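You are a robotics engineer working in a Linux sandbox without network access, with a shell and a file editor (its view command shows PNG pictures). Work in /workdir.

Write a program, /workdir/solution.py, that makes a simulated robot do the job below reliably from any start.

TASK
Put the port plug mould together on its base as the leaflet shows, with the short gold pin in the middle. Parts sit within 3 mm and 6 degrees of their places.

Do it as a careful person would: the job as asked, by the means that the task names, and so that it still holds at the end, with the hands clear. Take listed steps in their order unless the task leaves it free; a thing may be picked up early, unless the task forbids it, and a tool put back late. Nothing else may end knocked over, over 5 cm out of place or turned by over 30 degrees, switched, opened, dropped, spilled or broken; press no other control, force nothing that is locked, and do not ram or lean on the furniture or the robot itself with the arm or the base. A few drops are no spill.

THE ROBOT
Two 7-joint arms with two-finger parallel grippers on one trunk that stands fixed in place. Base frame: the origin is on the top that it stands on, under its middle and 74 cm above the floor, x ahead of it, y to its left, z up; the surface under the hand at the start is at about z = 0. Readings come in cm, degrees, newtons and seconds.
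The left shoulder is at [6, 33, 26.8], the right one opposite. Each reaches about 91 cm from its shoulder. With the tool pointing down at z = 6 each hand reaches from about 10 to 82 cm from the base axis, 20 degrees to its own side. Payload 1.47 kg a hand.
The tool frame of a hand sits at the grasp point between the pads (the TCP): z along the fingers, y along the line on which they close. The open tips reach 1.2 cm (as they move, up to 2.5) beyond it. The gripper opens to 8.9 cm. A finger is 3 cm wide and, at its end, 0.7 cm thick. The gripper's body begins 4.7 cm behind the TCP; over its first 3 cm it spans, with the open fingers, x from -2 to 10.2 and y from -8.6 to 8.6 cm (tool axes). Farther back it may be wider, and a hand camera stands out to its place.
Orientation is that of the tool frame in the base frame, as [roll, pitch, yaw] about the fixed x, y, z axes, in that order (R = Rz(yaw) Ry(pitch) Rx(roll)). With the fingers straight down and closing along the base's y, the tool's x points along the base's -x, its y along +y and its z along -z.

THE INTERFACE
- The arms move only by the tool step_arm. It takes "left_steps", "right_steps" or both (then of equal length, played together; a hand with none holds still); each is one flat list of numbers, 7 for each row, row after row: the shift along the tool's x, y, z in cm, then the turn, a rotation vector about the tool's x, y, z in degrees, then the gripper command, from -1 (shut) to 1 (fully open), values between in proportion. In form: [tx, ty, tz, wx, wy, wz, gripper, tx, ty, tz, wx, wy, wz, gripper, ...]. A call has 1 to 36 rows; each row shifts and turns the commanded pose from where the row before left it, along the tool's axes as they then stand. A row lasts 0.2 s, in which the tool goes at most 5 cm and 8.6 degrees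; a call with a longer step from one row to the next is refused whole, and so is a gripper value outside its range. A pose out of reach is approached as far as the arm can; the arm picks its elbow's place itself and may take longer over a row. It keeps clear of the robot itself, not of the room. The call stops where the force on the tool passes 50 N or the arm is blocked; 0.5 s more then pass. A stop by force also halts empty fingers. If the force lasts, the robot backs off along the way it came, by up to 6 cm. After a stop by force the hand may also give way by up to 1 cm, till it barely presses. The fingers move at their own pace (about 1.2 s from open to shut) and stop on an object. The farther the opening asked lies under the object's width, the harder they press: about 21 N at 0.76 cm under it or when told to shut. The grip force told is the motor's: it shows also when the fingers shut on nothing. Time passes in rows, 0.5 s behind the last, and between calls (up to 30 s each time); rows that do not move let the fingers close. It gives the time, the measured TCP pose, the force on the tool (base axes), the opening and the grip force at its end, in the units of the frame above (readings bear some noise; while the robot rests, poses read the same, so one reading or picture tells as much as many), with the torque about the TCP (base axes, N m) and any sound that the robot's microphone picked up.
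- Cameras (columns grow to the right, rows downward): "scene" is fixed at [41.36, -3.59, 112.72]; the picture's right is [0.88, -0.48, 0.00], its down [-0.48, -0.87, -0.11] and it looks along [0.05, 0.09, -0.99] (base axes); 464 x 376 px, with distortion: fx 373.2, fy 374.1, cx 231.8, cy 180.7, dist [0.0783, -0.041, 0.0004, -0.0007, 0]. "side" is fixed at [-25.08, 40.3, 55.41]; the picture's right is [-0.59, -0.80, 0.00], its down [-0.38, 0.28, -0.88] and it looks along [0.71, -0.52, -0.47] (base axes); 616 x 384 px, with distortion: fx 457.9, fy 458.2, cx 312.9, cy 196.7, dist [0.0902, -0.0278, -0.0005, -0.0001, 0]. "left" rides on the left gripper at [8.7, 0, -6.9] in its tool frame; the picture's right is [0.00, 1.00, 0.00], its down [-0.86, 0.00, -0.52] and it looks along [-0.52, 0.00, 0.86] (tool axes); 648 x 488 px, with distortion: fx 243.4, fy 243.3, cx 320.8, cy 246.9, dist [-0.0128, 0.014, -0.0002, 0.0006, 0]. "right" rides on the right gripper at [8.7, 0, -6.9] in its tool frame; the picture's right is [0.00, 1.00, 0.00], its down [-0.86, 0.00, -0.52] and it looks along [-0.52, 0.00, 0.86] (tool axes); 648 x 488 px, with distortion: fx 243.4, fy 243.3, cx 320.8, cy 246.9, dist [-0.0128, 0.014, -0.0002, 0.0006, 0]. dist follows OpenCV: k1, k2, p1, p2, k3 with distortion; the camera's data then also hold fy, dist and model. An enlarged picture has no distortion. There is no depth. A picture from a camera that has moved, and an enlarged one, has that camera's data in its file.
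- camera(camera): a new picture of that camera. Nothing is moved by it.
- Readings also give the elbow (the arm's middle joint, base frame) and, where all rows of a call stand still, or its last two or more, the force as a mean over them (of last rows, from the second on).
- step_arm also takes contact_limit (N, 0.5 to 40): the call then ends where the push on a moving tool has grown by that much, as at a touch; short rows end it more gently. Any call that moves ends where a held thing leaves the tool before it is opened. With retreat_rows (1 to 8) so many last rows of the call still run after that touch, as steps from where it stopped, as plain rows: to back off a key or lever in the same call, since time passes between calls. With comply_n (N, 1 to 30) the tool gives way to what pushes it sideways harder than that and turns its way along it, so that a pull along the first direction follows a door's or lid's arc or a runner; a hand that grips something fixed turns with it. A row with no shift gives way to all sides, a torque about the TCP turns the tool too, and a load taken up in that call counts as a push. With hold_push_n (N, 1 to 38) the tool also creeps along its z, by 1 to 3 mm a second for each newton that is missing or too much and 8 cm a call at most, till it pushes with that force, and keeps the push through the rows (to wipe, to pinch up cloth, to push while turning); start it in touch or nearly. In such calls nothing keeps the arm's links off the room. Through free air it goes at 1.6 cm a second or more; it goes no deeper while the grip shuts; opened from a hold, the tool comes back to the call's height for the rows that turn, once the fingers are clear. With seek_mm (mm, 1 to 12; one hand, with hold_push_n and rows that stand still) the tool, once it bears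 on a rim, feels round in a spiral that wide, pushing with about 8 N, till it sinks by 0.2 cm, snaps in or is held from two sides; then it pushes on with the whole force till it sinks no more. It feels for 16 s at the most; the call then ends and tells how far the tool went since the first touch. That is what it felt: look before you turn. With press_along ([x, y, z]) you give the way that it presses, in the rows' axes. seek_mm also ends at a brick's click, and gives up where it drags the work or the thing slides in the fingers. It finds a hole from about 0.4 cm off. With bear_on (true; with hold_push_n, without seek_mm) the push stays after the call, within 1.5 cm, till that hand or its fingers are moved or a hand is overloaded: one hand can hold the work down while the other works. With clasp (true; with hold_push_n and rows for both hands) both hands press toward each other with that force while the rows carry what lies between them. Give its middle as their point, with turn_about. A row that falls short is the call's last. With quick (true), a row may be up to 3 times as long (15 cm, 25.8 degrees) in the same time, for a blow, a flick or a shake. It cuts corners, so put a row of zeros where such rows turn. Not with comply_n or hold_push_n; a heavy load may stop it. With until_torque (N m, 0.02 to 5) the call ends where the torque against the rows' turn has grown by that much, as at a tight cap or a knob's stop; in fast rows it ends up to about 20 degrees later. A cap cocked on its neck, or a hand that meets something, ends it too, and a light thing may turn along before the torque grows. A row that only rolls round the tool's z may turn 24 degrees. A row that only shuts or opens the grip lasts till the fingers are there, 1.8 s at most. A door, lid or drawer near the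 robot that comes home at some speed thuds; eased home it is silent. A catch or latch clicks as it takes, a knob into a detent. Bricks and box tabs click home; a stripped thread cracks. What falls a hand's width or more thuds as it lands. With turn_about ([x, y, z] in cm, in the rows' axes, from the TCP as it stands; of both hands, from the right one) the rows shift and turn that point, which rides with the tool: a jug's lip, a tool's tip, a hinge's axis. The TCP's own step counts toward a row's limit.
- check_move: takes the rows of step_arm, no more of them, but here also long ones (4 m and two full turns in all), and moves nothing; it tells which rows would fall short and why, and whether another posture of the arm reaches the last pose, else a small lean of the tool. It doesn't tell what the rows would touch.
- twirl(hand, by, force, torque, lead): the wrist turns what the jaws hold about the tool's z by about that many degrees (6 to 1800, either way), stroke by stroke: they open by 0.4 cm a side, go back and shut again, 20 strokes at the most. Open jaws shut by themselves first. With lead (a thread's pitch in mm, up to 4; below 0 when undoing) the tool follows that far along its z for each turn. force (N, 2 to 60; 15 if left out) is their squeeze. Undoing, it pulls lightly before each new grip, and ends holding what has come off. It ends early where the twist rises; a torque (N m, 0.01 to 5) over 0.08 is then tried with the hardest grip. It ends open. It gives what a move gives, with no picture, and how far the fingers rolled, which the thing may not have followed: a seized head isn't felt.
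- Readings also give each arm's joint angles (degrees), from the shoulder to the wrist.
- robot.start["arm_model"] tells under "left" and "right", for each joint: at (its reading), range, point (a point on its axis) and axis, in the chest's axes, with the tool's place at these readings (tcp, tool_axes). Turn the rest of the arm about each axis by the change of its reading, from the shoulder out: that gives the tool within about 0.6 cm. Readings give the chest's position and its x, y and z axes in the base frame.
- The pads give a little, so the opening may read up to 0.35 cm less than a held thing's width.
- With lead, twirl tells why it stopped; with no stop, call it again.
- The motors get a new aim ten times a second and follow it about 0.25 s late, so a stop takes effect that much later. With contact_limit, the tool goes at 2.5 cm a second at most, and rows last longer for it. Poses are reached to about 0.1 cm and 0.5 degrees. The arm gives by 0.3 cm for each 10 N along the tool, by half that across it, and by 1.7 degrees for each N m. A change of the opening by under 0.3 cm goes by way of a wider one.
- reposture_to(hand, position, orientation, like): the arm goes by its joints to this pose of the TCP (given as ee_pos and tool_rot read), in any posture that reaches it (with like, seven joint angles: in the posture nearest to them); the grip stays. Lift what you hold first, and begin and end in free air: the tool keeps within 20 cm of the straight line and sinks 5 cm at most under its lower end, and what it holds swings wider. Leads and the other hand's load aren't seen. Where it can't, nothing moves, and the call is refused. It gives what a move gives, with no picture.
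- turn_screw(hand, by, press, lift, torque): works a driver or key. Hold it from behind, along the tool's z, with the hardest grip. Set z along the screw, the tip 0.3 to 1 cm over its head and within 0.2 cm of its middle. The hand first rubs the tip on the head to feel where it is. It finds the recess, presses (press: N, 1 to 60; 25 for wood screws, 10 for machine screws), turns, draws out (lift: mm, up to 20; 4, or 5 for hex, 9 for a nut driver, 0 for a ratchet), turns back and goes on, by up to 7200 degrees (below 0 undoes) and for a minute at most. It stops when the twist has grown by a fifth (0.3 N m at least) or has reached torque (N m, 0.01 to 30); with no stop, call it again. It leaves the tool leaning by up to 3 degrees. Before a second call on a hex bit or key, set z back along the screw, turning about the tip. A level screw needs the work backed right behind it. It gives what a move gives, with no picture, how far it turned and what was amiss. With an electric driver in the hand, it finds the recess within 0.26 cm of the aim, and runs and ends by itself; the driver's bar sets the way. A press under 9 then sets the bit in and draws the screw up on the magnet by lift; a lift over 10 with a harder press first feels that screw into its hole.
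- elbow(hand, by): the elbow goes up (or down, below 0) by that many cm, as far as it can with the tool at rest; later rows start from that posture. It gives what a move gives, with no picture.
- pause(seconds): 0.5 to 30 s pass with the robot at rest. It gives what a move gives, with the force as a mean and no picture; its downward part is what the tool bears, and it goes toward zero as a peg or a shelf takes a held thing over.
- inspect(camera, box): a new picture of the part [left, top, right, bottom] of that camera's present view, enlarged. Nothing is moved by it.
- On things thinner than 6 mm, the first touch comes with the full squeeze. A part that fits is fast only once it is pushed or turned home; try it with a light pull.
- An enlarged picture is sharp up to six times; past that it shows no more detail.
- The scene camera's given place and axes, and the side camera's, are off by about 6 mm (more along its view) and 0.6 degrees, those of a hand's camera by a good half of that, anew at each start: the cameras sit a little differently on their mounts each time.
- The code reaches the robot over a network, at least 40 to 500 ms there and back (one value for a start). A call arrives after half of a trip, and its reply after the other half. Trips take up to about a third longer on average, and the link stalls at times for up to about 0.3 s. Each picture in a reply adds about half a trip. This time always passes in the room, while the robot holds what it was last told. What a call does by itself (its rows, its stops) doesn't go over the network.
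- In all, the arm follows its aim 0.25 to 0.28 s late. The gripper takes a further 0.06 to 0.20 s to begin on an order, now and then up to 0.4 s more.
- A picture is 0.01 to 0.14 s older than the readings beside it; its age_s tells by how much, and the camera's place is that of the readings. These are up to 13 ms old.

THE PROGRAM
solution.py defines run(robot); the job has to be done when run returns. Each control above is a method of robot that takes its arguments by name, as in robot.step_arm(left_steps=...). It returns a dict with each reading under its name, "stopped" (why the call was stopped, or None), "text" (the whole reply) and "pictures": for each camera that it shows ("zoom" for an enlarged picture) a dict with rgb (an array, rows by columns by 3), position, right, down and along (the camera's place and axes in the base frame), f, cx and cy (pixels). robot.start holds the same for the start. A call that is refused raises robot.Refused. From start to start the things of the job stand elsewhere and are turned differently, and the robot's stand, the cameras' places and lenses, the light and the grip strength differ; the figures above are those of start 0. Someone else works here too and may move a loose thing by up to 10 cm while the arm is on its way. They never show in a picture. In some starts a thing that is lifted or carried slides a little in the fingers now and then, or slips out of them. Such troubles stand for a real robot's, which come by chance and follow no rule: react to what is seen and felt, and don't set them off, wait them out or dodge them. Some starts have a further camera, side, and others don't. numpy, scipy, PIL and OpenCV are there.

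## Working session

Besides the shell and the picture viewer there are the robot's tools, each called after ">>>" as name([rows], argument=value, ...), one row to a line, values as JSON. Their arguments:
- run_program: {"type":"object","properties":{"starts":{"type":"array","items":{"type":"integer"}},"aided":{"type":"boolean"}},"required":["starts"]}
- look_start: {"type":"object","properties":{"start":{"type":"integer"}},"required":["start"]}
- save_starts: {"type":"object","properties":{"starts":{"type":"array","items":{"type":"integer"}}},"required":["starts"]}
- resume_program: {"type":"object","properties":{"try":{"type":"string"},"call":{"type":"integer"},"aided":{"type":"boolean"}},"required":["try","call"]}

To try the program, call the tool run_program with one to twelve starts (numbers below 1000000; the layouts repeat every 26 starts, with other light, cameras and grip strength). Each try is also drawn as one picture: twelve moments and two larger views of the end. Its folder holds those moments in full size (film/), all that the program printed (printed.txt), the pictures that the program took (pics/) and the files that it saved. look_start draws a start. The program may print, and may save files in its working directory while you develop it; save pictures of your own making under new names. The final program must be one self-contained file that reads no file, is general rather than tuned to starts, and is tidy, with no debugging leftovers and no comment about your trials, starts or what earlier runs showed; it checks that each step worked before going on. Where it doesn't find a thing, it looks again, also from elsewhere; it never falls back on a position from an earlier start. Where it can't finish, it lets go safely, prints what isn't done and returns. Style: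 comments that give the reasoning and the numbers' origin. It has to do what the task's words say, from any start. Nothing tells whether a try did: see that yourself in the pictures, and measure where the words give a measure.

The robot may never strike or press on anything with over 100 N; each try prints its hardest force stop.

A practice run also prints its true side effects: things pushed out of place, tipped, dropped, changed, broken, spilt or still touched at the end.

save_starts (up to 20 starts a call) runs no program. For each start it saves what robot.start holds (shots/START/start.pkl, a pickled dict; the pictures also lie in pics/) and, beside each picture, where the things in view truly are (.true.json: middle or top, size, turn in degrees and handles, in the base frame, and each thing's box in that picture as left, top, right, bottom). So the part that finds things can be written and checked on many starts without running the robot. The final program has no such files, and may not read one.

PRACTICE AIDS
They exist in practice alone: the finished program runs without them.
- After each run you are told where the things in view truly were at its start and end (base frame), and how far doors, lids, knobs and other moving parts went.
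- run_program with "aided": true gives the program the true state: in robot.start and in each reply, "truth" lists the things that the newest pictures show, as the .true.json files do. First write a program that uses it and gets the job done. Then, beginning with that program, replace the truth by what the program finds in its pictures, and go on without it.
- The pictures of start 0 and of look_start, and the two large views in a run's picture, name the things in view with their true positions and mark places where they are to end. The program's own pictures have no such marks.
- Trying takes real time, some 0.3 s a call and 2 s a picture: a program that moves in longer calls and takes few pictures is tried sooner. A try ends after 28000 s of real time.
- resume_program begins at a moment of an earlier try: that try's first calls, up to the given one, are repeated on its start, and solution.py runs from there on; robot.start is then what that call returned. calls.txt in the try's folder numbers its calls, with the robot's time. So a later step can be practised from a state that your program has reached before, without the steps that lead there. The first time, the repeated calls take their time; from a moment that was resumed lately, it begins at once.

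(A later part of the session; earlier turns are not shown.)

```bash
cd /workdir; cat src/70_hands.py src/80_job.py dev/debug.py
```

```text
# ---------------------------------------------------------------------------
# Handling: taking a part up, setting it down, drawing it along, and seating it
# ---------------------------------------------------------------------------

TOUCH = 4                # N: well over the force readings' noise of about 1 N
SIDEWAYS_GIVE = 0.015    # cm that the arm gives for each N across the tool


class Handler(Planner):
    def __init__(self, robot):
        super().__init__(robot)
        self.below = None    # while the hand is down on a visit: that visit, and the tool pose at its end

    def move(self, goal):
        """A move through what should be free air, which ends at a touch."""
        stop = self.rig.line(self.hand, self.rig.offset(self.hand, goal), contact_limit=TOUCH)
        if stop:
            raise Setback(stop)

    def back_out(self):
        """Leaves a visit by the way that was checked for it."""
        if self.below:
            (visit, end), self.below = self.below, None
            rig, hand = self.rig, self.hand
            rise = end[2, 3] + visit.knee[2] - rig.aims[hand][2, 3]
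            stop = rise > 0.1 and rig.line(hand, shift(z=rise) @ rig.aims[hand], pace=0.5)
            if not stop and rise > -0.5 and length(rig.aims[hand][:2, 3] - end[:2, 3]) > 1:
                stop = rig.line(hand, shift(*visit.knee) @ end)
            stop = stop or rig.line(hand, shift(*visit.high) @ end)
            if stop:
                self.below = visit, end
                raise Setback(stop)

    def come_down(self, part, visit):
        """Brings the open hand to the knee over a loose part, looking again on the way. Gives the tool pose below."""
        rig, hand = self.rig, visit.hand
        # The visit's pose may be one of the part's twins, or a spot on its top.
        twin = inverse(part.resting()) @ visit.pose
        self.park(HANDS[hand == "left"])
        rig.open(hand, visit.opening)
        self.travel(hand, visit.posture)
        self.check_round(hand, part.middle)
        for at_knee in (False, True):
            if part not in self.loose or self.refit(hand, part) is False:
                raise Setback(f"the {part.kind.name} is not where it was")
            self.below = visit, visit.hold.tool(part.pose @ twin)
            if not at_knee:
                self.move(shift(*visit.knee) @ self.below[1])
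        return self.below[1]

    def take(self, part, visit):
        rig, hand = self.rig, visit.hand
        end = self.come_down(part, visit)
        self.move(end)
        self.forget(part)
        part.pose = end @ visit.hold.pose
        view = rig.look_at(hand, part)
        found = fit(part, [view], freedom(xy=0.1, yaw=0.5), self.things())
        self.held, self.hold = part, Hold(part.kind, inverse(view.tool) @ found.pose, visit.hold.width)
        # The pads bring the part to their middle.
        self.hold.pose[1, 3] = 0
        rig.open(hand, 0)
        log('gripped', part.kind.name, rig.width(hand), rig.now[hand + '_gripper_force'], self.hold.pose[:3,3]-visit.hold.pose[:3,3])
        self.check_grip()
        self.below = visit, rig.aims[hand]
        self.back_out()
        self.see_held()

    def check_grip(self):
        if self.held and abs(self.rig.width(self.hand) - self.hold.width) > 0.4:
            raise Setback(f"the {self.held.kind.name} is not in the fingers")

    def see_held(self, *more):
        """Measures how the part sits in the fingers, in a picture that also shows the other things."""
        self.check_grip()
        part, hold = self.held, self.hold
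        part.pose = self.rig.tool(self.hand) @ hold.pose
        view = self.rig.look_at(self.hand, part, *more)
        part.pose = view.tool @ hold.pose
        # It most likely sits as it did. If it has slid, it did so in the pads' plane.
        still, slid = (np.array(loose) for loose in ((0.03, 0.03, 0.01, 0.002, 0.002, 0.003), (0.3, 0.05, 0.3, 0.005, 0.1, 0.01)))
        found = fit(part, [view], still, self.things(), about=view.tool)
        starts = [(0, 0, 0)] + list(grid((-0.5, 0, 0.5), (0, 0.45, 0.9), (-7, 0, 7)) if found.share < 0.6 else ())
        pads = view.tool @ shift(z=finger_tips(hold.width) - part.kind.bite / 2)
        others = [fit(Thing(part.shape, pads @ shift(x, 0, z) @ turn("y", angle) @ inverse(pads) @ part.pose),
                      [view], slid, self.things(), about=pads) for x, z, angle in starts]
        best = max(others, key=lambda other: other.share)
        found = best if best.share > max(found.share + 0.1, 0.5) else found
        log('hold', (inverse(view.tool) @ found.pose - hold.pose)[:3, 3], twist(inverse(view.tool) @ found.pose @ inverse(hold.pose)), f'{found.share:.2f}', 'SLID' if found is best else '')
        part.pose, hold.pose = found.pose, inverse(view.tool) @ found.pose
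        return view

    def let_go(self, opening):
        self.held.pose = self.rig.tool(self.hand) @ self.hold.pose
        self.last_seen[self.held.kind] = self.held.middle
        self.held = None
        self.rig.open(self.hand, opening)
        self.below = self.below[0], self.rig.tool(self.hand)
        self.back_out()

    def set_down(self, visit):
        """Sets the held part on the table."""
        rig, hand, part = self.rig, self.hand, self.held
        self.travel(hand, visit.posture)
        self.see_held()
        self.check_round(hand, visit.pose[:3, 3])
        self.below = visit, self.hold.tool(visit.pose)
        self.move(shift(*visit.knee) @ self.below[1])
        self.see_held()
        self.move(shift(z=0.5) @ self.hold.tool(visit.pose))
        # The table takes the part's weight first, so a light push shows that it is down.
        rig.line(hand, shift(z=-1) @ rig.aims[hand], pace=0.15, contact_limit=TOUCH)
        self.check_grip()
        self.let_go(visit.opening)
        part.foot = 0.0
        self.loose.append(part)
        if self.refit(hand, part) is False:
            self.fallen.add(part.kind)

    def drag(self, part, visit, way):
        """Presses on a flat part and draws it along. The finger tips hold much better than the table, at 0.35."""
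        rig, hand = self.rig, visit.hand
        end = self.come_down(part, visit)
        self.move(shift(z=0.3) @ end)
        rig.line(hand, shift(z=-1.2) @ rig.aims[hand], pace=0.15, contact_limit=TOUCH)
        start, down = rig.tool(hand), (-rig.aims[hand][2, :3]).tolist()
        rig.line(hand, shift(*way) @ rig.aims[hand], pace=0.4, hold_push_n=7, press_along=down)
        part.pose = shift(*(rig.tool(hand) - start)[:2, 3]) @ part.pose
        self.back_out()
        if self.refit(hand, part) is False:
            self.spot_parts(hand)

    def host_of(self, step):
        return next(part for part in [self.base] + self.placed if part.kind is step.host)

    def see_mould(self, view, host):
        """Measures the base and the host in this view. Each arm's readings have their own bias of about 1 mm."""
        for thing in dict.fromkeys((self.base, host)):
            others = self.things(thing) + [self.held] * bool(self.held)
            found = fit(thing, [view], freedom(xy=0.1, z=0.03, yaw=0.3), others)
            if found.share > 0.6 and found.count > 20:
                if thing is self.base:
                    self.bases[self.hand] = found.pose
                    self.rebase(found.pose)
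                thing.pose = found.pose

    def seat(self, step, visit):
        """Lines the held part up over its seat in three looks, each from nearer by, and sets it there."""
        hand, host = self.hand, self.host_of(step)
        yaw, planned = yaw_of(inverse(self.table) @ visit.pose), self.hold.pose
        self.travel(hand, visit.posture)
        for rise, shown in ((2.0, self.base), (0.8, host), (0.3, host)):
            self.see_mould(self.see_held(shown), host)
            if length(inverse(planned)[:3, 3] - inverse(self.hold.pose)[:3, 3]) > 0.25:
                raise Setback(f"the {step.kind.name} has slid, so the fingers' way must be checked again")
            seat = moved(host.pose, (step.x, 0, step.foot - host.foot))
            self.below = visit, self.hold.tool(flat(*seat[:2], yaw_of(host.pose) + yaw, seat[2]))
            self.move(shift(z=step.entry - step.foot + rise) @ self.below[1])
        self.push_home(seat[2])
        self.let_go(visit.opening)

    def push_home(self, home):
        """Lowers the part till it bears on its seat, feeling for the way where it catches."""
        rig, hand, part = self.rig, self.hand, self.held
        tare, left = rig.felt(hand), math.inf
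        for attempt in range(6):
            before, left = left, (rig.tool(hand) @ self.hold.pose)[2, 3] - home
            stop = rig.line(hand, shift(z=-left - 0.4) @ rig.aims[hand], pace=0.3, contact_limit=TOUCH + 2 * attempt)
            self.check_grip()
            left = (rig.tool(hand) @ self.hold.pose)[2, 3] - home
            log('lowered', part.kind.name, _p(inverse(self.table) @ rig.tool(hand) @ self.hold.pose), f'left {left:.2f}', bool(stop))
            if left > 0.2:
                self.see_held()
                left = part.pose[2, 3] - home
            if left < 0.2:
                return
            push = (rig.felt(hand) - tare)[:2]
            log('CAUGHT', push)
            if length(push) > 1.5 or left < before - 0.3:
                # A taper or a bore pushes it aside: go with the push, backing off a little.
                rig.line(hand, shift(*(push * SIDEWAYS_GIVE), 0.3) @ rig.aims[hand])
            else:
                rig.rows(hand, [rig.aims[hand]] * 3, hold_push_n=8, seek_mm=3, press_along=(-rig.aims[hand][2, :3]).tolist())
        raise Setback(f"the {part.kind.name} doesn't go home")

    def check_seat(self, step):
        """Whether the hand's camera shows the part on its seat; if so, it counts as placed."""
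        host = self.host_of(step)
        view = self.rig.look_at(self.hand, host)
        if view is None:
            return False
        self.see_mould(view, host)
        part = Part(step.kind, host.pose @ shift(step.x, 0, step.foot - host.foot), step.foot)
        found = fit(part, [view], freedom(xy=0.1, z=0.03 * step.kind.radius, yaw=0 if step.kind.round else 1), self.things())
        log('seated', part.kind.name, (inverse(part.pose) @ found.pose)[:3, 3], found.share, found.count, colour_share(Part(part.kind, found.pose), view, self.things()))
        if found.share < 0.55 or length(found.pose[:3, 3] - part.pose[:3, 3]) > 0.25:
            return False
        part.pose = found.pose
        self.placed.append(part)
        return True


# ---------------------------------------------------------------------------
# The job
# ---------------------------------------------------------------------------

class Job(Handler):
    def __init__(self, robot):
        super().__init__(robot)
        self.near_seat = False    # whether a part has left the fingers where it may have come onto its seat
        self.tries = 0            # to seat the part from its present hold

    def prepare(self):
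        self.find_room()
        # The arm farther from the wall has more room, so it comes last and stays for the survey.
        for hand in sorted(HANDS, key=lambda hand: -moved(inverse(self.table), self.rig.chains[hand].shoulder)[1]):
            self.calibrate(hand)
        self.survey()

    def advance(self, step):
        """Does the next thing toward this step. Gives whether the step is done."""
        if self.held:
            self.rebase(self.bases[self.hand])
            visit = self.held.kind is step.kind and self.tries < 3 and self.seat_visit(self.hand, step, self.hold)
            if not visit:
                self.put_away()
                return False
            self.tries += 1
            self.seat(step, visit)
            self.near_seat = True
        if self.near_seat:
            self.near_seat = False
            return self.seek_on_mould(step)
        self.survey(step.kind)
        if not any(part.kind is step.kind for part in self.loose):
            raise Setback(f"the {step.kind.name} is not to be found")
        move, self.tries = self.choose(step), 0
        log('=== MOVE', move.part.kind.name, move.up.hand, _p(move.part.pose), 'tool', _p(move.up.hold.tool(move.up.pose)), 'drag' if move.way is not None else 'put' if move.down else 'seat')
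        if move.way is not None:
            self.drag(move.part, move.up, move.way)
        else:
            self.take(move.part, move.up)
            if move.down:
                self.set_down(self.visit(self.hand, None, [move.down.pose], self.hold) or move.down)
        return False

    def put_away(self):
        """Sets the held part down, to be taken afresh."""
        step = next(step for step in STEPS if step.kind is self.held.kind)
        for moves in range(1, len(self.held.kind.rests) + 1):
            visit = self.table_visit(self.hand, step, self.held, self.hold, moves)
            if visit:
                return self.set_down(visit)
        raise Setback(f"no place to set the {self.held.kind.name} down")

    def seek_on_mould(self, step):
        """Whether the part is on its seat, as seen from where the hand is or else from both long sides."""
        if self.check_seat(step):
            return True
        seat = moved(self.table, (step.x, 0, step.foot))
        for headings in (range(-120, 0, 30), range(30, 121, 30)):
            if self.aim_camera(self.hand, seat, 25, [(heading, 0) for heading in headings]) and self.check_seat(step):
                return True
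        self.fallen.add(step.kind)
        return False

    def recover(self):
        """After a setback: takes note of a part that has left the fingers, and gets the hand clear."""
        self.rig.felt(self.hand)
        try:
            self.check_grip()
        except Setback:
            part, self.held = self.held, None
            place = self.rig.tool(self.hand)[:3, 3]
            self.last_seen[part.kind] = place
            self.fallen.add(part.kind)
            self.near_seat = length(place[:2] - self.table[:2, 3]) < 10
            # Shut fingers might still catch on it.
            self.rig.open(self.hand, self.below[0].opening if self.below else FULL_OPENING)
        self.back_out()

    def do(self, step):
        """A step takes two to six actions; the rest of the rounds are for setbacks."""
        reason = "it takes too many moves"
        for _ in range(16):
            try:
                if self.advance(step):
                    return
            except Setback as setback:
                reason = setback
                log('SETBACK', setback); print('setback', step.kind.name, str(setback)[:100])
                for _ in range(2):
                    with contextlib.suppress(Setback):
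                        self.recover()
                        break
        raise Setback(reason)

    def finish(self):
        """Leaves the hands empty and clear."""
        for action in (self.recover, lambda: self.held and self.put_away(), *[functools.partial(self.park, hand) for hand in HANDS]):
            with contextlib.suppress(Setback):
                action()


def run(robot):
    job = Job(robot)
    try:
        job.prepare()
        for step in STEPS:
            job.do(step)
    except Setback as setback:
        print(f"Stopped: {setback}. Not fitted: {', '.join(step.kind.name for step in STEPS[len(job.placed):])}.")
    else:
        print("The mould is put together.")
    if job.hand:
        job.finish()
# ---- development only: logging ----
import time as _time, pickle as _pickle, os as _os, sys as _sys
np.set_printoptions(precision=2,suppress=True,linewidth=200)
_LOG=open('log.txt','w'); _os.makedirs('fits',exist_ok=True); _N=[0,0]; _RIG=[None]
def log(*a):
    print(f'[{_N[0]} t{_RIG[0].now["time"] if _RIG[0] else 0:.0f} c{_time.process_time():.0f}]',*a,file=_LOG,flush=True)
def _p(T): return f'({T[0,3]:.2f},{T[1,3]:.2f},{T[2,3]:.2f} yaw{yaw_of(T):.1f} lean{min(lean_of(T),180-lean_of(T)):.1f})'
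class _Spy:
    def __init__(s,robot): s.r=robot; s.start=robot.start; s.Refused=robot.Refused
    def __getattr__(s,name):
        f=getattr(s.r,name)
        def call(**k):
            _N[0]+=1
            try: r=f(**k)
            except s.r.Refused as e:
                log('REFUSED',name,e); raise
            odd={a:b for a,b in r.items() if a not in s.start and 'mean force' not in a and 'joints allow' not in a and 'stopped' not in a and b is not None}
            if odd and name not in('camera','inspect'): log('  reply',odd)
            if r.get('truth'): s.truth=r['truth']
            return r
        return call
_init=Rig.__init__
def _i(s,robot): _init(s,_Spy(robot)); _RIG[0]=s
Rig.__init__=_i
_rows=Rig.rows
def _r(s,hand,poses,**k):
    stop=_rows(s,hand,poses,**k); T=s.tool(hand); n=s.now
    log(f'rows {hand[0]} n{len(poses)}',k or '',_p(T),'off',T[:3,3]-poses[-1][:3,3],twist(T@inverse(poses[-1])),'F',n[hand+'_force'],'w',n[hand+'_gripper_width'],'q',s.posture(hand).round(0).astype(int),(stop or '')[:110])
    return stop
Rig.rows=_r
_swing=Rig.swing
def _s(s,hand,goal):
    n=_N[0]; stop=_swing(s,hand,goal); T=s.tool(hand)
    log(f'swing {hand[0]} x{_N[0]-n}',_p(T),'off',T[:3,3]-s.aims[hand][:3,3],'q',s.posture(hand).round(0).astype(int),'dq',(s.posture(hand)-goal).round(0).astype(int),'F',s.now[hand+'_force'],'w',s.now[hand+'_gripper_width'],stop or '')
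    return stop
Rig.swing=_s
_look=Rig.look
def _l(s,camera,points=None):
    v=_look(s,camera,points)
    if v is not None: v.n=_N[0]; v.cam=camera; v.readings={k:x for k,x in s.now.items() if k not in('pictures','text','truth','arm_model')}; v.mount=s.mounts[camera].copy()
    if v is not None: _pickle.dump((v.cam,v.readings,v.mount),open(f'fits/{v.n:04d}.pkl','wb'))
    return v
Rig.look=_l
_fit=fit
def _name(shape): return next((k.name for k in [BASE,RACK]+[s.kind for s in STEPS] if k.shape is shape),'other').replace(' ','_')
def fit(thing,views,loose,others=(),reach=0.3,about=None,mount=None):
    f=_fit(thing,views,loose,others,reach,about,mount)
    log('fit',_name(thing.shape),[getattr(v,'n',0) for v in views],_p(f.pose),'d',f.pose[:3,3]-thing.pose[:3,3],twist(f.pose@inverse(thing.pose)),f'share {f.share:.2f} n{f.count}',*((mount[:3,3],twist(mount)) if mount is not None else ()))
    if len(views)==1 and getattr(views[0],'n',0):
        v=views[0]; im=v.rgb.copy(); P,uv,n=outline(Thing(thing.shape,f.pose),v,others)
        if len(P):
            g,ok=nearest_edges(v,uv,n,2)
            for p,o in zip(uv,ok&(abs(g)<1.2)): cv2.circle(im,(int(p[0]*16),int(p[1]*16)),20,(0,255,0) if o else (255,0,255),-1,cv2.LINE_AA,4)
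        _N[1]+=1; cv2.putText(im,f'{v.n} {_name(thing.shape)} {f.share:.2f}',(5,24),0,0.8,(255,255,0),2)
        cv2.imwrite(f'fits/{v.n:04d}_{_N[1]:04d}_{_name(thing.shape)}.jpg',im[...,::-1])
    return f
```

>>> run_program(starts=[16])

```text
start 16: the program ran to its end; ended at 1370 s after 923 calls; force stops 0; side effects: none; picture: runs/012_start16/film.png
truly, at the start (base frame, cm): ejector plate middle [71.0, 25.7, 0.6], turned -61.0 degrees; retainer plate middle [61.3, 49.0, 0.5], turned 82.0 degrees; core plate middle [54.7, 15.8, 0.9], turned -127.0 degrees; cavity plate middle [46.6, 37.3, 1.1], turned 159.0 degrees; cover plate middle [33.3, 28.5, 0.6], turned -162.0 degrees; sprue puller middle [31.1, -0.5, 5.4], turned -150.0 degrees; spacer block middle [8.1, -21.9, 2.3], turned -170.0 degrees; ejector pin middle [35.0, 1.7, 6.0], turned -150.0 degrees; return spring middle [28.4, -15.2, 1.2], turned 122.0 degrees; core insert middle [25.1, 5.3, 1.0], turned -116.0 degrees; spacer block middle [-6.3, -9.4, 2.3], turned -112.0 degrees; ejector pin middle [27.2, -2.8, 6.0], turned -150.0 degrees; return spring middle [21.6, 8.7, 1.2], turned 144.0 degrees; core insert middle [16.2, 5.1, 1.0], turned -158.0 degrees; sprue bush middle [43.4, 6.9, 2.3], turned 82.0 degrees; locating ring middle [20.4, -13.4, 0.6], turned 64.0 degrees
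truly, at the end (base frame, cm): ejector plate middle [34.7, 14.1, 2.2], turned -135.0 degrees; retainer plate middle [35.5, 13.2, 5.6], turned 48.0 degrees; core plate middle [54.7, 15.8, 0.9], turned -127.0 degrees; cavity plate middle [46.6, 37.3, 1.1], turned 159.0 degrees; cover plate middle [33.3, 28.5, 0.6], turned -162.0 degrees; sprue puller middle [34.7, 14.1, 5.2], turned -141.0 degrees; spacer block middle [8.1, -21.9, 2.3], turned -170.0 degrees; ejector pin middle [36.1, 15.5, 5.8], turned -142.0 degrees; return spring middle [28.4, -15.2, 1.2], turned 122.0 degrees; core insert middle [25.1, 5.3, 1.0], turned -116.0 degrees; spacer block middle [-6.3, -9.4, 2.3], turned -112.0 degrees; ejector pin middle [29.5, 16.3, 1.9], turned -135.0 degrees; return spring middle [21.6, 8.7, 1.2], turned 144.0 degrees; core insert middle [16.2, 5.1, 1.0], turned -158.0 degrees; sprue bush middle [43.4, 6.9, 2.3], turned 82.0 degrees; locating ring middle [20.4, -13.4, 0.6], turned 64.0 degrees
setback retainer plate the retainer plate is not where it was
setback retainer plate the retainer plate is not in the fingers
setback retainer plate the retainer plate is not to be found
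setback retainer plate the retainer plate is not to be found
setback retainer plate the retainer plate is not to be found
setback retainer plate the retainer plate is not to be found
setback retainer plate the retainer plate is not to be found
setback retainer plate the retainer plate is not to be found
setback retainer plate the retainer plate is not to be found
setback retainer plate the retainer plate is not to be found
setback retainer plate the retainer plate is not to be found
setback retainer plate the retainer plate is not to be found
setback retainer plate the retainer plate is not to be found
setback retainer plate the retainer plate is not to be found
Stopped: the retainer plate is not to be found. Not fitted: retainer plate, spring, spring, spacer block, spacer block, core plate, core insert, core insert, cavity plate, cover plate, sprue bush, locating ring.
```

```bash
cd /workdir; grep -n -E "=== MOVE|SETBACK|gripped|hold |lowered|CAUGHT|seated|REFUSED|reply" runs/012_start16/log.txt | cut -c1-260 | head -120
```

```text
150:[81 t80 c13] === MOVE ejector plate left (71.12,25.78,-0.08 yaw119.1 lean0.0) tool (71.12,25.78,2.39 yaw-60.9 lean0.0) seat
162:[90 t98 c14] gripped ejector plate 5.6 27.8 [-0.1   0.    0.01]
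167:[93 t102 c14] hold [-0.01  0.01 -0.  ] [-0.    0.   -0.04] 0.95 
171:[95 t104 c14] hold [0.   0.01 0.  ] [ 0.   -0.01 -0.03] 0.88 
176:[97 t108 c14] hold [0. 0. 0.] [-0.    0.01 -0.01] 0.89 
181:[99 t110 c14] hold [-0.  0.  0.] [-0.    0.   -0.01] 0.84 
185:[102 t114 c15] lowered ejector plate (-0.03,-0.03,5.71 yaw179.9 lean0.1) left 4.11 True
188:[103 t114 c15] hold [-0. -0.  0.] [-0.   -0.   -0.02] 0.94 
189:[104 t115 c15] CAUGHT [-1.8  1.8]
192:[106 t118 c15] lowered ejector plate (-0.02,-0.03,5.73 yaw179.9 lean0.1) left 4.13 True
195:[107 t118 c15] hold [-0. -0.  0.] [-0.   -0.   -0.01] 0.94 
196:[108 t119 c15] CAUGHT [-0.4  0.2]
197:[109 t119 c15]   reply {'the left tool went since the first touch': [-0.05, 0.07, -0.12]}
200:[110 t138 c15] lowered ejector plate (-0.03,-0.11,1.41 yaw-179.9 lean0.5) left -0.19 False
206:[114 t143 c15] seated ejector plate [-0.01 -0.05 -0.05] 0.9438202247191011 178 1.0
207:[114 t143 c15] === MOVE gold pin left (31.18,-0.46,2.37 yaw29.6 lean0.0) tool (31.18,-0.46,8.81 yaw-150.4 lean0.0) seat
230:[127 t159 c16] gripped gold pin 0.78 28.1 [-0.09  0.    0.03]
235:[130 t163 c16] hold [0.01 0.01 0.  ] [-0.02  0.   -0.  ] 0.98 
239:[132 t166 c16] hold [ 0.01 -0.    0.  ] [0. 0. 0.] 0.63 
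245:[134 t172 c16] hold [0.   0.01 0.  ] [-0.01 -0.   -0.  ] 0.94 
251:[136 t173 c16] hold [0. 0. 0.] [-0.01 -0.   -0.  ] 0.94 
256:[139 t177 c17] lowered gold pin (0.01,-0.05,2.38 yaw179.9 lean0.3) left 0.04 True
263:[143 t183 c17] seated gold pin [ 0.   -0.03  0.  ] 0.958904109589041 73 0.75
264:[143 t183 c17] === MOVE ejector pin left (35.14,1.76,2.60 yaw29.6 lean0.0) tool (35.14,1.76,10.01 yaw-135.4 lean0.0) seat
286:[155 t197 c18] gripped ejector pin 0.81 27.8 [ 0.1   0.   -0.04]
291:[158 t201 c18] hold [-0.01  0.03 -0.  ] [-0.04 -0.01  0.  ] 0.90 
295:[160 t202 c18] hold [-0.01  0.01 -0.  ] [-0.   -0.01  0.  ] 0.62 
301:[162 t208 c18] hold [-0.01  0.01 -0.  ] [-0. -0.  0.] 0.96 
307:[164 t209 c18] hold [-0.  0. -0.] [0. 0. 0.] 0.95 
312:[167 t213 c18] lowered ejector pin (-2.09,-0.02,2.67 yaw-180.0 lean0.3) left 0.34 True
315:[168 t213 c19] hold [-0.    0.01 -0.  ] [-0.  0.  0.] 0.88 
316:[169 t215 c19] CAUGHT [0.3 0.2]
319:[171 t217 c19] lowered ejector pin (-2.18,0.01,2.76 yaw-180.0 lean0.3) left 0.43 True
322:[172 t217 c19] hold [-0.  0. -0.] [-0.  0.  0.] 0.97 
323:[173 t218 c19] CAUGHT [ 0.2 -0.5]
324:[174 t218 c19]   reply {'the left tool went since the first touch': [-0.35, 0.11, -0.58]}
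327:[175 t237 c19] lowered ejector pin (-1.87,-0.19,2.16 yaw-179.8 lean0.4) left -0.17 False
334:[179 t243 c19] seated ejector pin [-0.01 -0.03  0.  ] 0.9076923076923077 65 0.6086956
335:[179 t243 c19] === MOVE ejector pin left (27.32,-2.71,2.60 yaw29.6 lean0.0) tool (27.32,-2.71,10.01 yaw-150.4 lean0.0) seat
355:[190 t258 c20] gripped ejector pin 0.78 28.1 [-0.17  0.   -0.01]
360:[193 t262 c20] hold [-0.    0.02 -0.  ] [-0.02 -0.   -0.  ] 0.95 
364:[195 t263 c20] hold [-0.  0. -0.] [ 0.  0. -0.] 0.84 
370:[197 t268 c20] hold [ 0.    0.01 -0.  ] [-0.    0.01 -0.  ] 0.83 
376:[199 t270 c20] hold [-0.    0.01 -0.  ] [ 0.  0. -0.] 0.92 
381:[202 t274 c20] lowered ejector pin (2.11,-0.02,2.71 yaw-179.9 lean0.0) left 0.38 True
384:[203 t274 c20] hold [-0.  0. -0.] [-0. -0. -0.] 0.91 
385:[204 t275 c20] CAUGHT [0.1 0.9]
388:[206 t278 c20] lowered ejector pin (2.10,-0.05,2.37 yaw-179.9 lean0.1) left 0.04 True
395:[210 t283 c21] seated ejector pin [-0.04  0.02  0.  ] 0.8676470588235294 68 0.74025977
396:[210 t283 c21] === MOVE retainer plate left (61.52,48.97,-0.02 yaw82.0 lean0.0) tool (61.52,48.97,2.37 yaw82.0 lean0.0) seat
405:[216 t296 c21] SETBACK the retainer plate is not where it was
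409:[221 t302 c22] === MOVE retainer plate left (60.21,42.84,0.06 yaw79.4 lean0.0) tool (60.21,42.84,2.37 yaw79.4 lean0.0) seat
421:[230 t318 c22] gripped retainer plate 5.57 27.5 [-0.19  0.    0.03]
426:[233 t322 c22] hold [0.01 0.02 0.  ] [-0.01  0.02  0.03] 0.99 
430:[235 t324 c22] hold [-0.  0.  0.] [-0.    0.01  0.  ] 0.97 
436:[237 t326 c22] hold [ 0. -0.  0.] [0.   0.02 0.02] 0.99 
442:[239 t328 c23] hold [-0. -0.  0.] [0.   0.01 0.02] 0.99 
447:[242 t332 c23] lowered retainer plate (0.01,0.15,9.22 yaw0.4 lean0.1) left 6.49 True
450:[243 t332 c23] hold [0. 0. 0.] [-0.    0.02  0.01] 0.99 
451:[244 t333 c23] CAUGHT [-0.8 -0.4]
454:[246 t336 c23] lowered retainer plate (-0.04,0.21,9.26 yaw0.4 lean0.2) left 6.53 True
457:[247 t336 c23] hold [-0. -0.  0.] [-0.    0.02  0.01] 0.99 
458:[248 t337 c23] CAUGHT [ 0.2 -0.5]
459:[249 t337 c23]   reply {'the left tool went since the first touch': [0.17, -0.12, 0.01]}
462:[250 t356 c23] lowered retainer plate (-0.12,0.82,9.23 yaw0.2 lean0.9) left 6.50 True
492:[251 t356 c24] hold [-0.06  0.01 -0.16] [ 0.04 -0.64  0.07] 0.99 SLID
493:[252 t358 c24] CAUGHT [0.2 0.7]
494:[253 t358 c24]   reply {'the left tool went since the first touch': [0.12, 0.19, 0.01]}
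497:[254 t377 c24] lowered retainer plate (-0.45,1.12,9.14 yaw0.3 lean1.5) left 6.41 True
527:[255 t377 c25] hold [ 0.01  0.   -0.28] [ 0.07 -0.25 -0.04] 0.95 SLID
528:[256 t380 c25] CAUGHT [-0.3  0.2]
529:[257 t380 c25]   reply {'the left tool went since the first touch': [0.1, 0.2, 0.0]}
532:[258 t398 c25] lowered retainer plate (-0.77,1.44,9.04 yaw0.4 lean1.6) left 6.32 True
562:[259 t398 c26] hold [-0.03  0.01 -0.26] [ 0.07 -0.18  0.02] 0.80 SLID
563:[260 t401 c26] CAUGHT [0.  0.1]
564:[261 t401 c26]   reply {'the left tool went since the first touch': [-0.72, -0.4, 0.04]}
567:[262 t411 c26] SETBACK the retainer plate is not in the fingers
573:[266 t416 c26] seated retainer plate [-0.01  0.    0.01] 0.19148936170212766 94 0.33082706
578:[268 t420 c26] seated retainer plate [-0.02  0.07 -0.11] 0.19047619047619047 126 0.8828125
583:[270 t422 c26] seated retainer plate [-0.03 -0.02  0.  ] 0.06666666666666667 120 0.775
628:[326 t498 c33] SETBACK the retainer plate is not to be found
656:[376 t575 c39] SETBACK the retainer plate is not to be found
700:[433 t656 c46] SETBACK the retainer plate is not to be found
731:[484 t732 c52] SETBACK the retainer plate is not to be found
760:[535 t806 c58] SETBACK the retainer plate is not to be found
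798:[589 t885 c66] SETBACK the retainer plate is not to be found
842:[645 t965 c73] SETBACK the retainer plate is not to be found
884:[701 t1046 c80] SETBACK the retainer plate is not to be found
917:[753 t1125 c88] SETBACK the retainer plate is not to be found
962:[811 t1205 c96] SETBACK the retainer plate is not to be found
995:[864 t1285 c103] SETBACK the retainer plate is not to be found
1039:[920 t1364 c110] SETBACK the retainer plate is not to be found
```

View /workdir/runs/012_start16/film.png

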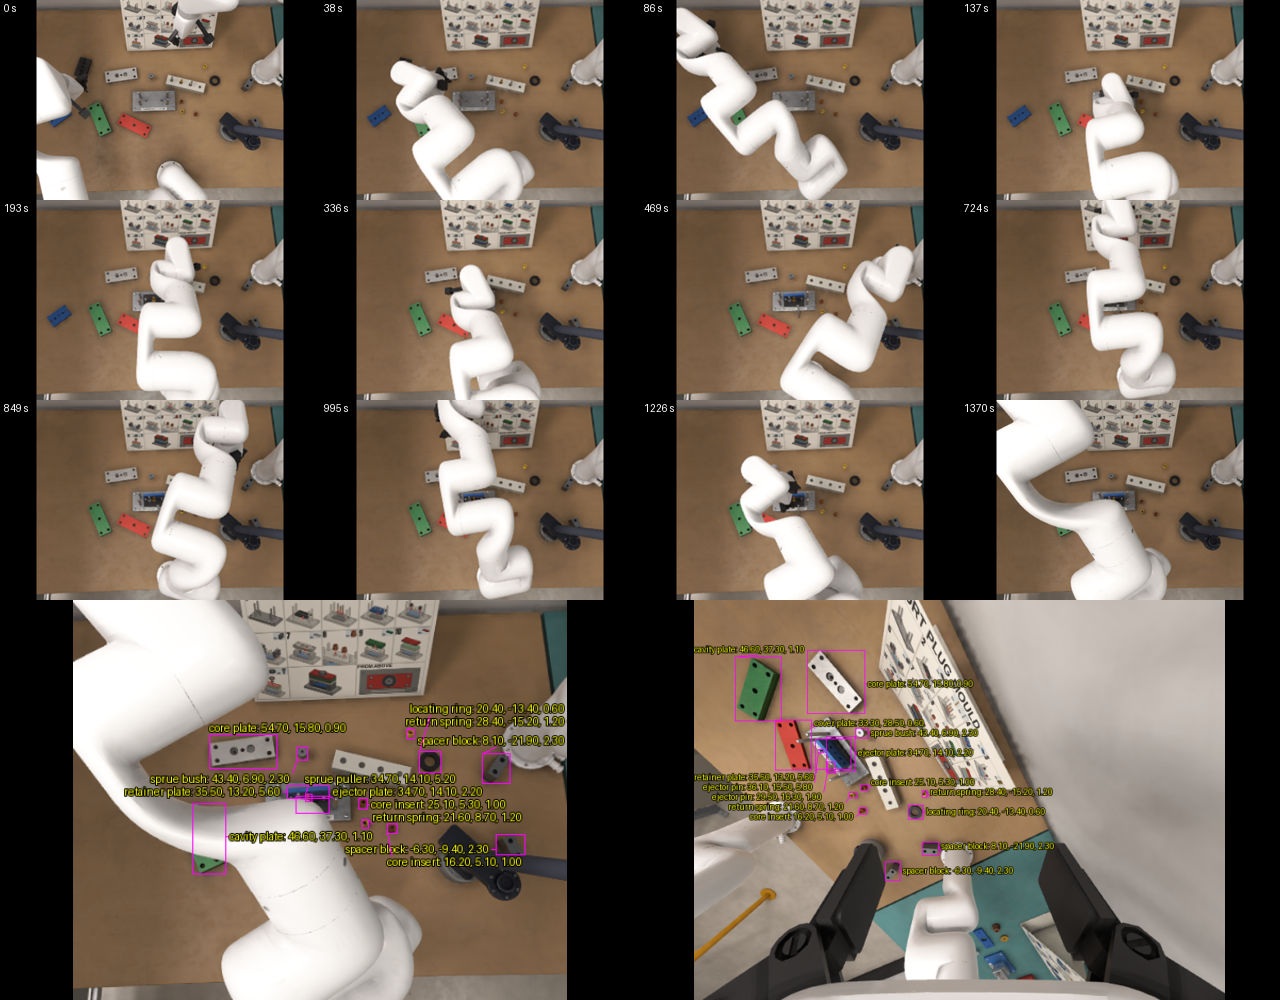

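```bash
cd /workdir; sed -n '168,206p;292,334p' runs/012_start16/log.txt | cut -c1-250
```

```text
[94 t104 c14] swing l x1 (34.58,14.15,16.85 yaw-134.9 lean0.4) off [-0.09  0.   -0.05] q [  33  -20    0  148    0   53 -102] dq [0 0 0 0 0 0 0] F [-0.5, -1.0, -0.9] w 5.6 
[95 t104 c14] fit ejector_plate [95] (34.71,14.22,14.45 yaw44.9 lean0.1) d [-0.01  0.   -0.  ] [ 0.   -0.    0.03] share 0.88 n189
[95 t104 c14] fit ejector_plate [95] (34.73,14.24,14.43 yaw45.0 lean0.2) d [ 0.01  0.02 -0.03] [ 0.18 -0.19  0.14] share 0.88 n189
[95 t104 c14] hold [0.   0.01 0.  ] [ 0.   -0.01 -0.03] 0.88 
[95 t104 c14] fit base [95] (34.75,14.20,0.03 yaw-135.0 lean0.0) d [ 0.01 -0.03 -0.  ] [0.   0.   0.04] share 0.68 n199
[96 t108 c14] rows l n6 {'contact_limit': 4} (34.78,14.24,10.30 yaw-134.9 lean0.4) off [-0.01  0.13 -0.08] [ 0.09 -0.   -0.  ] F [-0.5, -0.4, -2.3] w 5.6 q [  33  -12    0  153    0   39 -102] 
[97 t108 c14] fit ejector_plate [97] (34.91,14.30,7.90 yaw45.0 lean0.4) d [-0.  0. -0.] [-0.    0.01  0.01] share 0.89 n189
[97 t108 c14] fit ejector_plate [97] (34.94,14.33,7.85 yaw45.1 lean0.5) d [ 0.02  0.03 -0.05] [ 0.05 -0.06  0.08] share 0.87 n189
[97 t108 c14] hold [0. 0. 0.] [-0.    0.01 -0.01] 0.89 
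[97 t108 c14] fit base [97] (34.78,14.23,0.03 yaw-135.0 lean0.0) d [ 0.03  0.03 -0.  ] [ 0.   -0.   -0.05] share 0.68 n199
[98 t110 c14] rows l n1 {'contact_limit': 4} (34.68,14.08,9.20 yaw-134.8 lean0.4) off [-0.05  0.06 -0.01] [-0.22 -0.    0.16] F [-0.8, -0.9, -1.9] w 5.6 q [  33  -10    0  153    1   37 -102] 
[99 t110 c14] fit ejector_plate [99] (34.81,14.13,6.79 yaw45.1 lean0.3) d [ 0.  0. -0.] [-0.    0.    0.01] share 0.84 n178
[99 t110 c14] fit ejector_plate [99] (34.85,14.16,6.73 yaw45.1 lean0.2) d [ 0.03  0.03 -0.05] [ 0.13 -0.13  0.08] share 0.84 n178
[99 t110 c14] hold [-0.  0.  0.] [-0.    0.   -0.01] 0.84 
[99 t110 c15] fit base [99] (34.80,14.22,0.03 yaw-135.1 lean0.0) d [ 0.02 -0.02 -0.  ] [ 0.   -0.   -0.03] share 0.74 n180
[100 t111 c15] rows l n1 {'contact_limit': 4} (34.77,14.07,8.67 yaw-135.1 lean0.0) off [-0.02  0.    0.03] [-0.1   0.    0.06] F [0.2, -0.9, -1.5] w 5.6 q [  33   -9    0  153    0   36 -102] 
[102 t114 c15] rows l n17 {'contact_limit': 4} (34.74,14.16,8.14 yaw-135.1 lean0.0) off [-0.05  0.09  4.49] [-0.1   0.    0.06] F [-2.3, 2.7, 3.6] w 5.6 q [  33   -8    0  154    0   35 -102] stopped in row 4 (left hand): the force on the tool change
[102 t114 c15] lowered ejector plate (-0.03,-0.03,5.71 yaw179.9 lean0.1) left 4.11 True
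[103 t114 c15] fit ejector_plate [103] (34.86,14.23,5.76 yaw44.9 lean0.3) d [ 0.  0. -0.] [ 0.   -0.    0.02] share 0.94 n174
[103 t114 c15] fit ejector_plate [103] (34.88,14.25,5.73 yaw44.9 lean0.3) d [ 0.02  0.02 -0.03] [ 0.12 -0.11  0.06] share 0.90 n174
[103 t114 c15] hold [-0. -0.  0.] [-0.   -0.   -0.02] 0.94 
[104 t115 c15] CAUGHT [-1.8  1.8]
[105 t116 c15] rows l n1  (34.84,14.18,8.45 yaw-135.1 lean0.0) off [0.07 0.08 0.01] [-0.1   0.    0.06] F [-0.3, 0.1, -2.0] w 5.6 q [  33   -9    0  154    0   35 -102] 
[106 t118 c15] rows l n17 {'contact_limit': 6} (34.73,14.16,8.16 yaw-135.1 lean0.0) off [-0.04  0.06  4.54] [-0.1   0.    0.06] F [0.6, -0.2, -1.7] w 5.6 q [  33   -8    0  154    0   35 -102] stopped in row 3 (left hand): the force on the tool chang
[106 t118 c15] lowered ejector plate (-0.02,-0.03,5.73 yaw179.9 lean0.1) left 4.13 True
[107 t118 c15] fit ejector_plate [107] (34.88,14.23,5.80 yaw44.8 lean0.1) d [ 0.  0. -0.] [ 0.   -0.    0.01] share 0.94 n174
[107 t118 c15] fit ejector_plate [107] (34.91,14.25,5.76 yaw44.8 lean0.3) d [ 0.03  0.03 -0.04] [ 0.14 -0.13  0.05] share 0.92 n174
[107 t118 c15] hold [-0. -0.  0.] [-0.   -0.   -0.01] 0.94 
[108 t119 c15] CAUGHT [-0.4  0.2]
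[109 t119 c15]   reply {'the left tool went since the first touch': [-0.05, 0.07, -0.12]}
[109 t137 c15] rows l n3 {'hold_push_n': 8, 'seek_mm': 3, 'press_along': [0.0012695015478448154, -0.001240922223470184, 0.9999984242376863]} (34.69,14.22,3.85 yaw-134.9 lean0.4) off [-0.08  0.12 -4.31] [-0.03  0.35  0.26] F [0.1, -0.7, 0.8] w 5.6 q [
[110 t138 c15] rows l n1 {'contact_limit': 8} (34.70,14.21,3.84 yaw-134.9 lean0.4) off [ 0.01 -0.01  0.21] [ 0.07  0.07 -0.  ] F [-0.3, 0.4, 1.9] w 5.6 q [  32    0    1  155    0   26 -102] 
[110 t138 c15] lowered ejector plate (-0.03,-0.11,1.41 yaw-179.9 lean0.5) left -0.19 False
[111 t139 c15] rows l n1  (34.68,14.22,3.83 yaw-135.0 lean0.6) off [-0.01  0.    0.2 ] [ 0.07  0.21 -0.1 ] F [0.0, 0.1, 0.8] w 6.41 q [  32    0    1  155    0   26 -102] 
[112 t141 c15] rows l n5  (34.68,14.20,5.72 yaw-134.9 lean0.3) off [-0.01 -0.02 -0.11] [-0.28 -0.14  0.  ] F [-0.4, -0.4, -0.3] w 6.41 q [  32   -4    1  155    1   30 -102] 
[113 t143 c15] rows l n8  (34.58,14.21,16.57 yaw-134.9 lean0.4) off [-0.1  -0.01 -0.13] [-0.07 -0.21  0.1 ] F [0.6, -0.9, -0.5] w 6.38 q [  32  -20    1  148    1   53 -102] 
[114 t143 c15] fit base [114] (34.77,14.22,0.03 yaw-135.0 lean0.0) d [-0.03  0.01 -0.  ] [0.   0.   0.07] share 0.83 n386
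[114 t143 c15] fit ejector_plate [114] (34.74,14.27,1.58 yaw-135.0 lean0.0) d [-0.03  0.04 -0.05] [-0. -0. -0.] share 0.94 n178
[114 t143 c15] seated ejector plate [-0.01 -0.05 -0.05] 0.9438202247191011 178 1.0
[159 t202 c18] swing l x1 (36.13,15.64,21.85 yaw-135.0 lean0.4) off [-0.03 -0.03 -0.01] q [  30  -23    0  141    0   62 -105] dq [0 0 0 0 0 0 0] F [-0.5, 0.1, -0.5] w 0.81 
[160 t202 c18] fit ejector_pin [160] (36.14,15.58,14.48 yaw45.0 lean0.2) d [0.   0.01 0.  ] [ 0.01 -0.   -0.  ] share 0.62 n56
[160 t202 c18] fit ejector_pin [160] (36.16,15.61,14.52 yaw45.0 lean0.2) d [0.02 0.04 0.04] [ 0.2 -0.2 -0. ] share 0.64 n55
[160 t202 c18] hold [-0.01  0.01 -0.  ] [-0.   -0.01  0.  ] 0.62 
[160 t202 c18] fit base [160] (34.75,14.23,0.01 yaw-135.0 lean0.0) d [ 0.05  0.05 -0.01] [ 0.   -0.   -0.04] share 0.89 n261
[160 t202 c18] fit ejector_plate [160] (34.79,14.24,1.54 yaw-135.0 lean0.0) d [-0.  0. -0.] [-0.    0.    0.03] share 0.89 n176
[161 t208 c18] rows l n7 {'contact_limit': 4} (36.21,15.72,12.07 yaw-135.0 lean0.7) off [-0.07 -0.04 -0.04] [ 0.09 -0.03 -0.01] F [-0.7, -0.4, 0.1] w 0.81 q [  30  -14    0  151    0   42 -105] 
[162 t208 c18] fit ejector_pin [162] (36.27,15.65,4.72 yaw45.0 lean0.4) d [-0.    0.01  0.  ] [ 0.  0. -0.] share 0.96 n49
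[162 t208 c18] fit ejector_pin [162] (36.27,15.66,4.75 yaw45.0 lean0.5) d [-0.    0.01  0.03] [ 0.08 -0.1  -0.  ] share 0.94 n50
[162 t208 c18] hold [-0.01  0.01 -0.  ] [-0. -0.  0.] 0.96 
[162 t208 c18] fit base [162] (34.73,14.21,0.00 yaw-135.0 lean0.0) d [-0.01 -0.01 -0.  ] [0. 0. 0.] share 0.78 n163
[162 t208 c18] fit ejector_plate [162] (34.79,14.22,1.53 yaw-134.9 lean0.0) d [ 0.01 -0.   -0.  ] [ 0.   -0.    0.04] share 0.85 n162
[163 t209 c18] rows l n1 {'contact_limit': 4} (36.28,15.71,10.84 yaw-135.0 lean0.7) off [-0.03 -0.03 -0.1 ] [-0.21  0.1  -0.06] F [-0.3, -0.2, -0.1] w 0.81 q [  30  -12    0  152    1   40 -106] 
[164 t209 c18] fit ejector_pin [164] (36.30,15.58,3.50 yaw45.0 lean0.3) d [-0.    0.01  0.  ] [-0.  0. -0.] share 0.95 n44
[164 t209 c18] fit ejector_pin [164] (36.25,15.54,3.52 yaw45.0 lean0.8) d [-0.05 -0.04  0.02] [-0.37  0.35 -0.01] share 0.88 n43
[164 t209 c18] hold [-0.  0. -0.] [0. 0. 0.] 0.95 
[164 t209 c18] fit base [164] (34.78,14.20,-0.00 yaw-135.0 lean0.0) d [ 0.04 -0.02 -0.  ] [-0.  0. -0.] share 0.76 n161
[164 t209 c18] fit ejector_plate [164] (34.83,14.20,1.53 yaw-134.9 lean0.0) d [ 0.  0. -0.] [ 0.   -0.    0.02] share 0.79 n152
[165 t210 c18] rows l n1 {'contact_limit': 4} (36.26,15.71,10.37 yaw-135.0 lean0.7) off [-0.05 -0.   -0.11] [-0.09 -0.2  -0.12] F [0.0, -0.2, -0.1] w 0.81 q [  30  -12    0  152    0   39 -105] 
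[167 t213 c18] rows l n4 {'contact_limit': 4} (36.24,15.73,10.03 yaw-135.0 lean0.7) off [-0.07  0.02  0.67] [-0.09 -0.2  -0.12] F [0.9, 0.5, -0.2] w 0.81 q [  30  -11    0  152    0   38 -105] stopped in row 4 (left hand): the force on the tool chang
[167 t213 c18] lowered ejector pin (-2.09,-0.02,2.67 yaw-180.0 lean0.3) left 0.34 True
[168 t213 c19] fit ejector_pin [168] (36.31,15.64,2.69 yaw45.0 lean0.3) d [-0.    0.01  0.  ] [ 0.  0. -0.] share 0.88 n41
[168 t213 c19] fit ejector_pin [168] (36.27,15.60,2.72 yaw45.0 lean0.2) d [-0.04 -0.03  0.03] [-0.28  0.26 -0.01] share 0.93 n40
[168 t213 c19] hold [-0.    0.01 -0.  ] [-0.  0.  0.] 0.88 
[169 t215 c19] CAUGHT [0.3 0.2]
[170 t216 c19] rows l n1  (36.32,15.80,10.34 yaw-135.0 lean0.7) off [0.   0.09 0.01] [-0.09 -0.2  -0.12] F [-1.0, -0.5, -1.2] w 0.81 q [  30  -12    0  152    0   39 -105] 
[171 t217 c19] rows l n4 {'contact_limit': 6} (36.33,15.77,10.12 yaw-135.0 lean0.7) off [0.01 0.06 0.84] [-0.09 -0.2  -0.12] F [0.3, 1.1, 0.8] w 0.81 q [  30  -11    0  152    0   38 -105] stopped in row 3 (left hand): the force on the tool changed b
[171 t217 c19] lowered ejector pin (-2.18,0.01,2.76 yaw-180.0 lean0.3) left 0.43 True
[172 t217 c19] fit ejector_pin [172] (36.38,15.70,2.75 yaw45.0 lean0.3) d [0.   0.01 0.  ] [ 0.  0. -0.] share 0.97 n39
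[172 t217 c19] fit ejector_pin [172] (36.36,15.68,2.77 yaw45.0 lean0.2) d [-0.02 -0.02  0.02] [-0.16  0.17 -0.  ] share 0.97 n38
[172 t217 c19] hold [-0.  0. -0.] [-0.  0.  0.] 0.97 
[173 t218 c19] CAUGHT [ 0.2 -0.5]
[174 t218 c19]   reply {'the left tool went since the first touch': [-0.35, 0.11, -0.58]}
[174 t236 c19] rows l n3 {'hold_push_n': 8, 'seek_mm': 3, 'press_along': [0.0038785648317598968, 0.006942386030357183, 0.9999683795055979]} (36.01,15.80,9.53 yaw-134.2 lean0.9) off [-0.31  0.09 -0.59] [-0.8   0.22  0.68] F [2.1, -0.2, 4.9] w 0.81 q [
[175 t237 c19] rows l n1 {'contact_limit': 8} (36.01,15.76,9.52 yaw-134.8 lean0.9) off [ 0.   -0.04  0.24] [ 0.14 -0.14 -0.6 ] F [1.9, -0.1, 11.6] w 0.81 q [  30  -11    0  153    1   37 -106] 
[175 t237 c19] lowered ejector pin (-1.87,-0.19,2.16 yaw-179.8 lean0.4) left -0.17 False
[176 t238 c19] rows l n1  (36.00,15.77,9.52 yaw-134.8 lean0.9) off [-0.01 -0.03  0.24] [ 0.14 -0.14 -0.6 ] F [0.1, -0.4, 0.1] w 1.56 q [  30  -11    0  153    1   37 -106] 
[177 t240 c19] rows l n7  (35.81,15.85,12.19 yaw-134.8 lean0.4) off [-0.2   0.05 -0.28] [ 0.49  0.08 -0.6 ] F [0.2, 0.4, -0.2] w 1.56 q [  30  -15    0  152    0   43 -105] 
[178 t243 c19] rows l n7  (35.87,15.76,21.28 yaw-135.3 lean0.4) off [-0.13 -0.01 -0.33] [ 0.35  0.21 -0.5 ] F [0.6, 1.0, 0.1] w 1.56 q [  30  -24    0  143    0   61 -106] 
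[179 t243 c19] fit base [179] (34.74,14.22,-0.01 yaw-135.0 lean0.0) d [-0.03  0.02 -0.  ] [-0.   -0.    0.01] share 0.59 n172
[179 t243 c19] fit ejector_plate [179] (34.67,14.22,1.52 yaw-134.9 lean0.0) d [-0.16  0.02 -0.  ] [ 0.   -0.    0.01] share 0.77 n177
[179 t243 c19] fit ejector_pin [179] (36.07,15.67,2.32 yaw-134.9 lean0.0) d [-0.01  0.03  0.  ] [0. 0. 0.] share 0.91 n65
[179 t243 c19] seated ejector pin [-0.01 -0.03  0.  ] 0.9076923076923077 65 0.6086956
```

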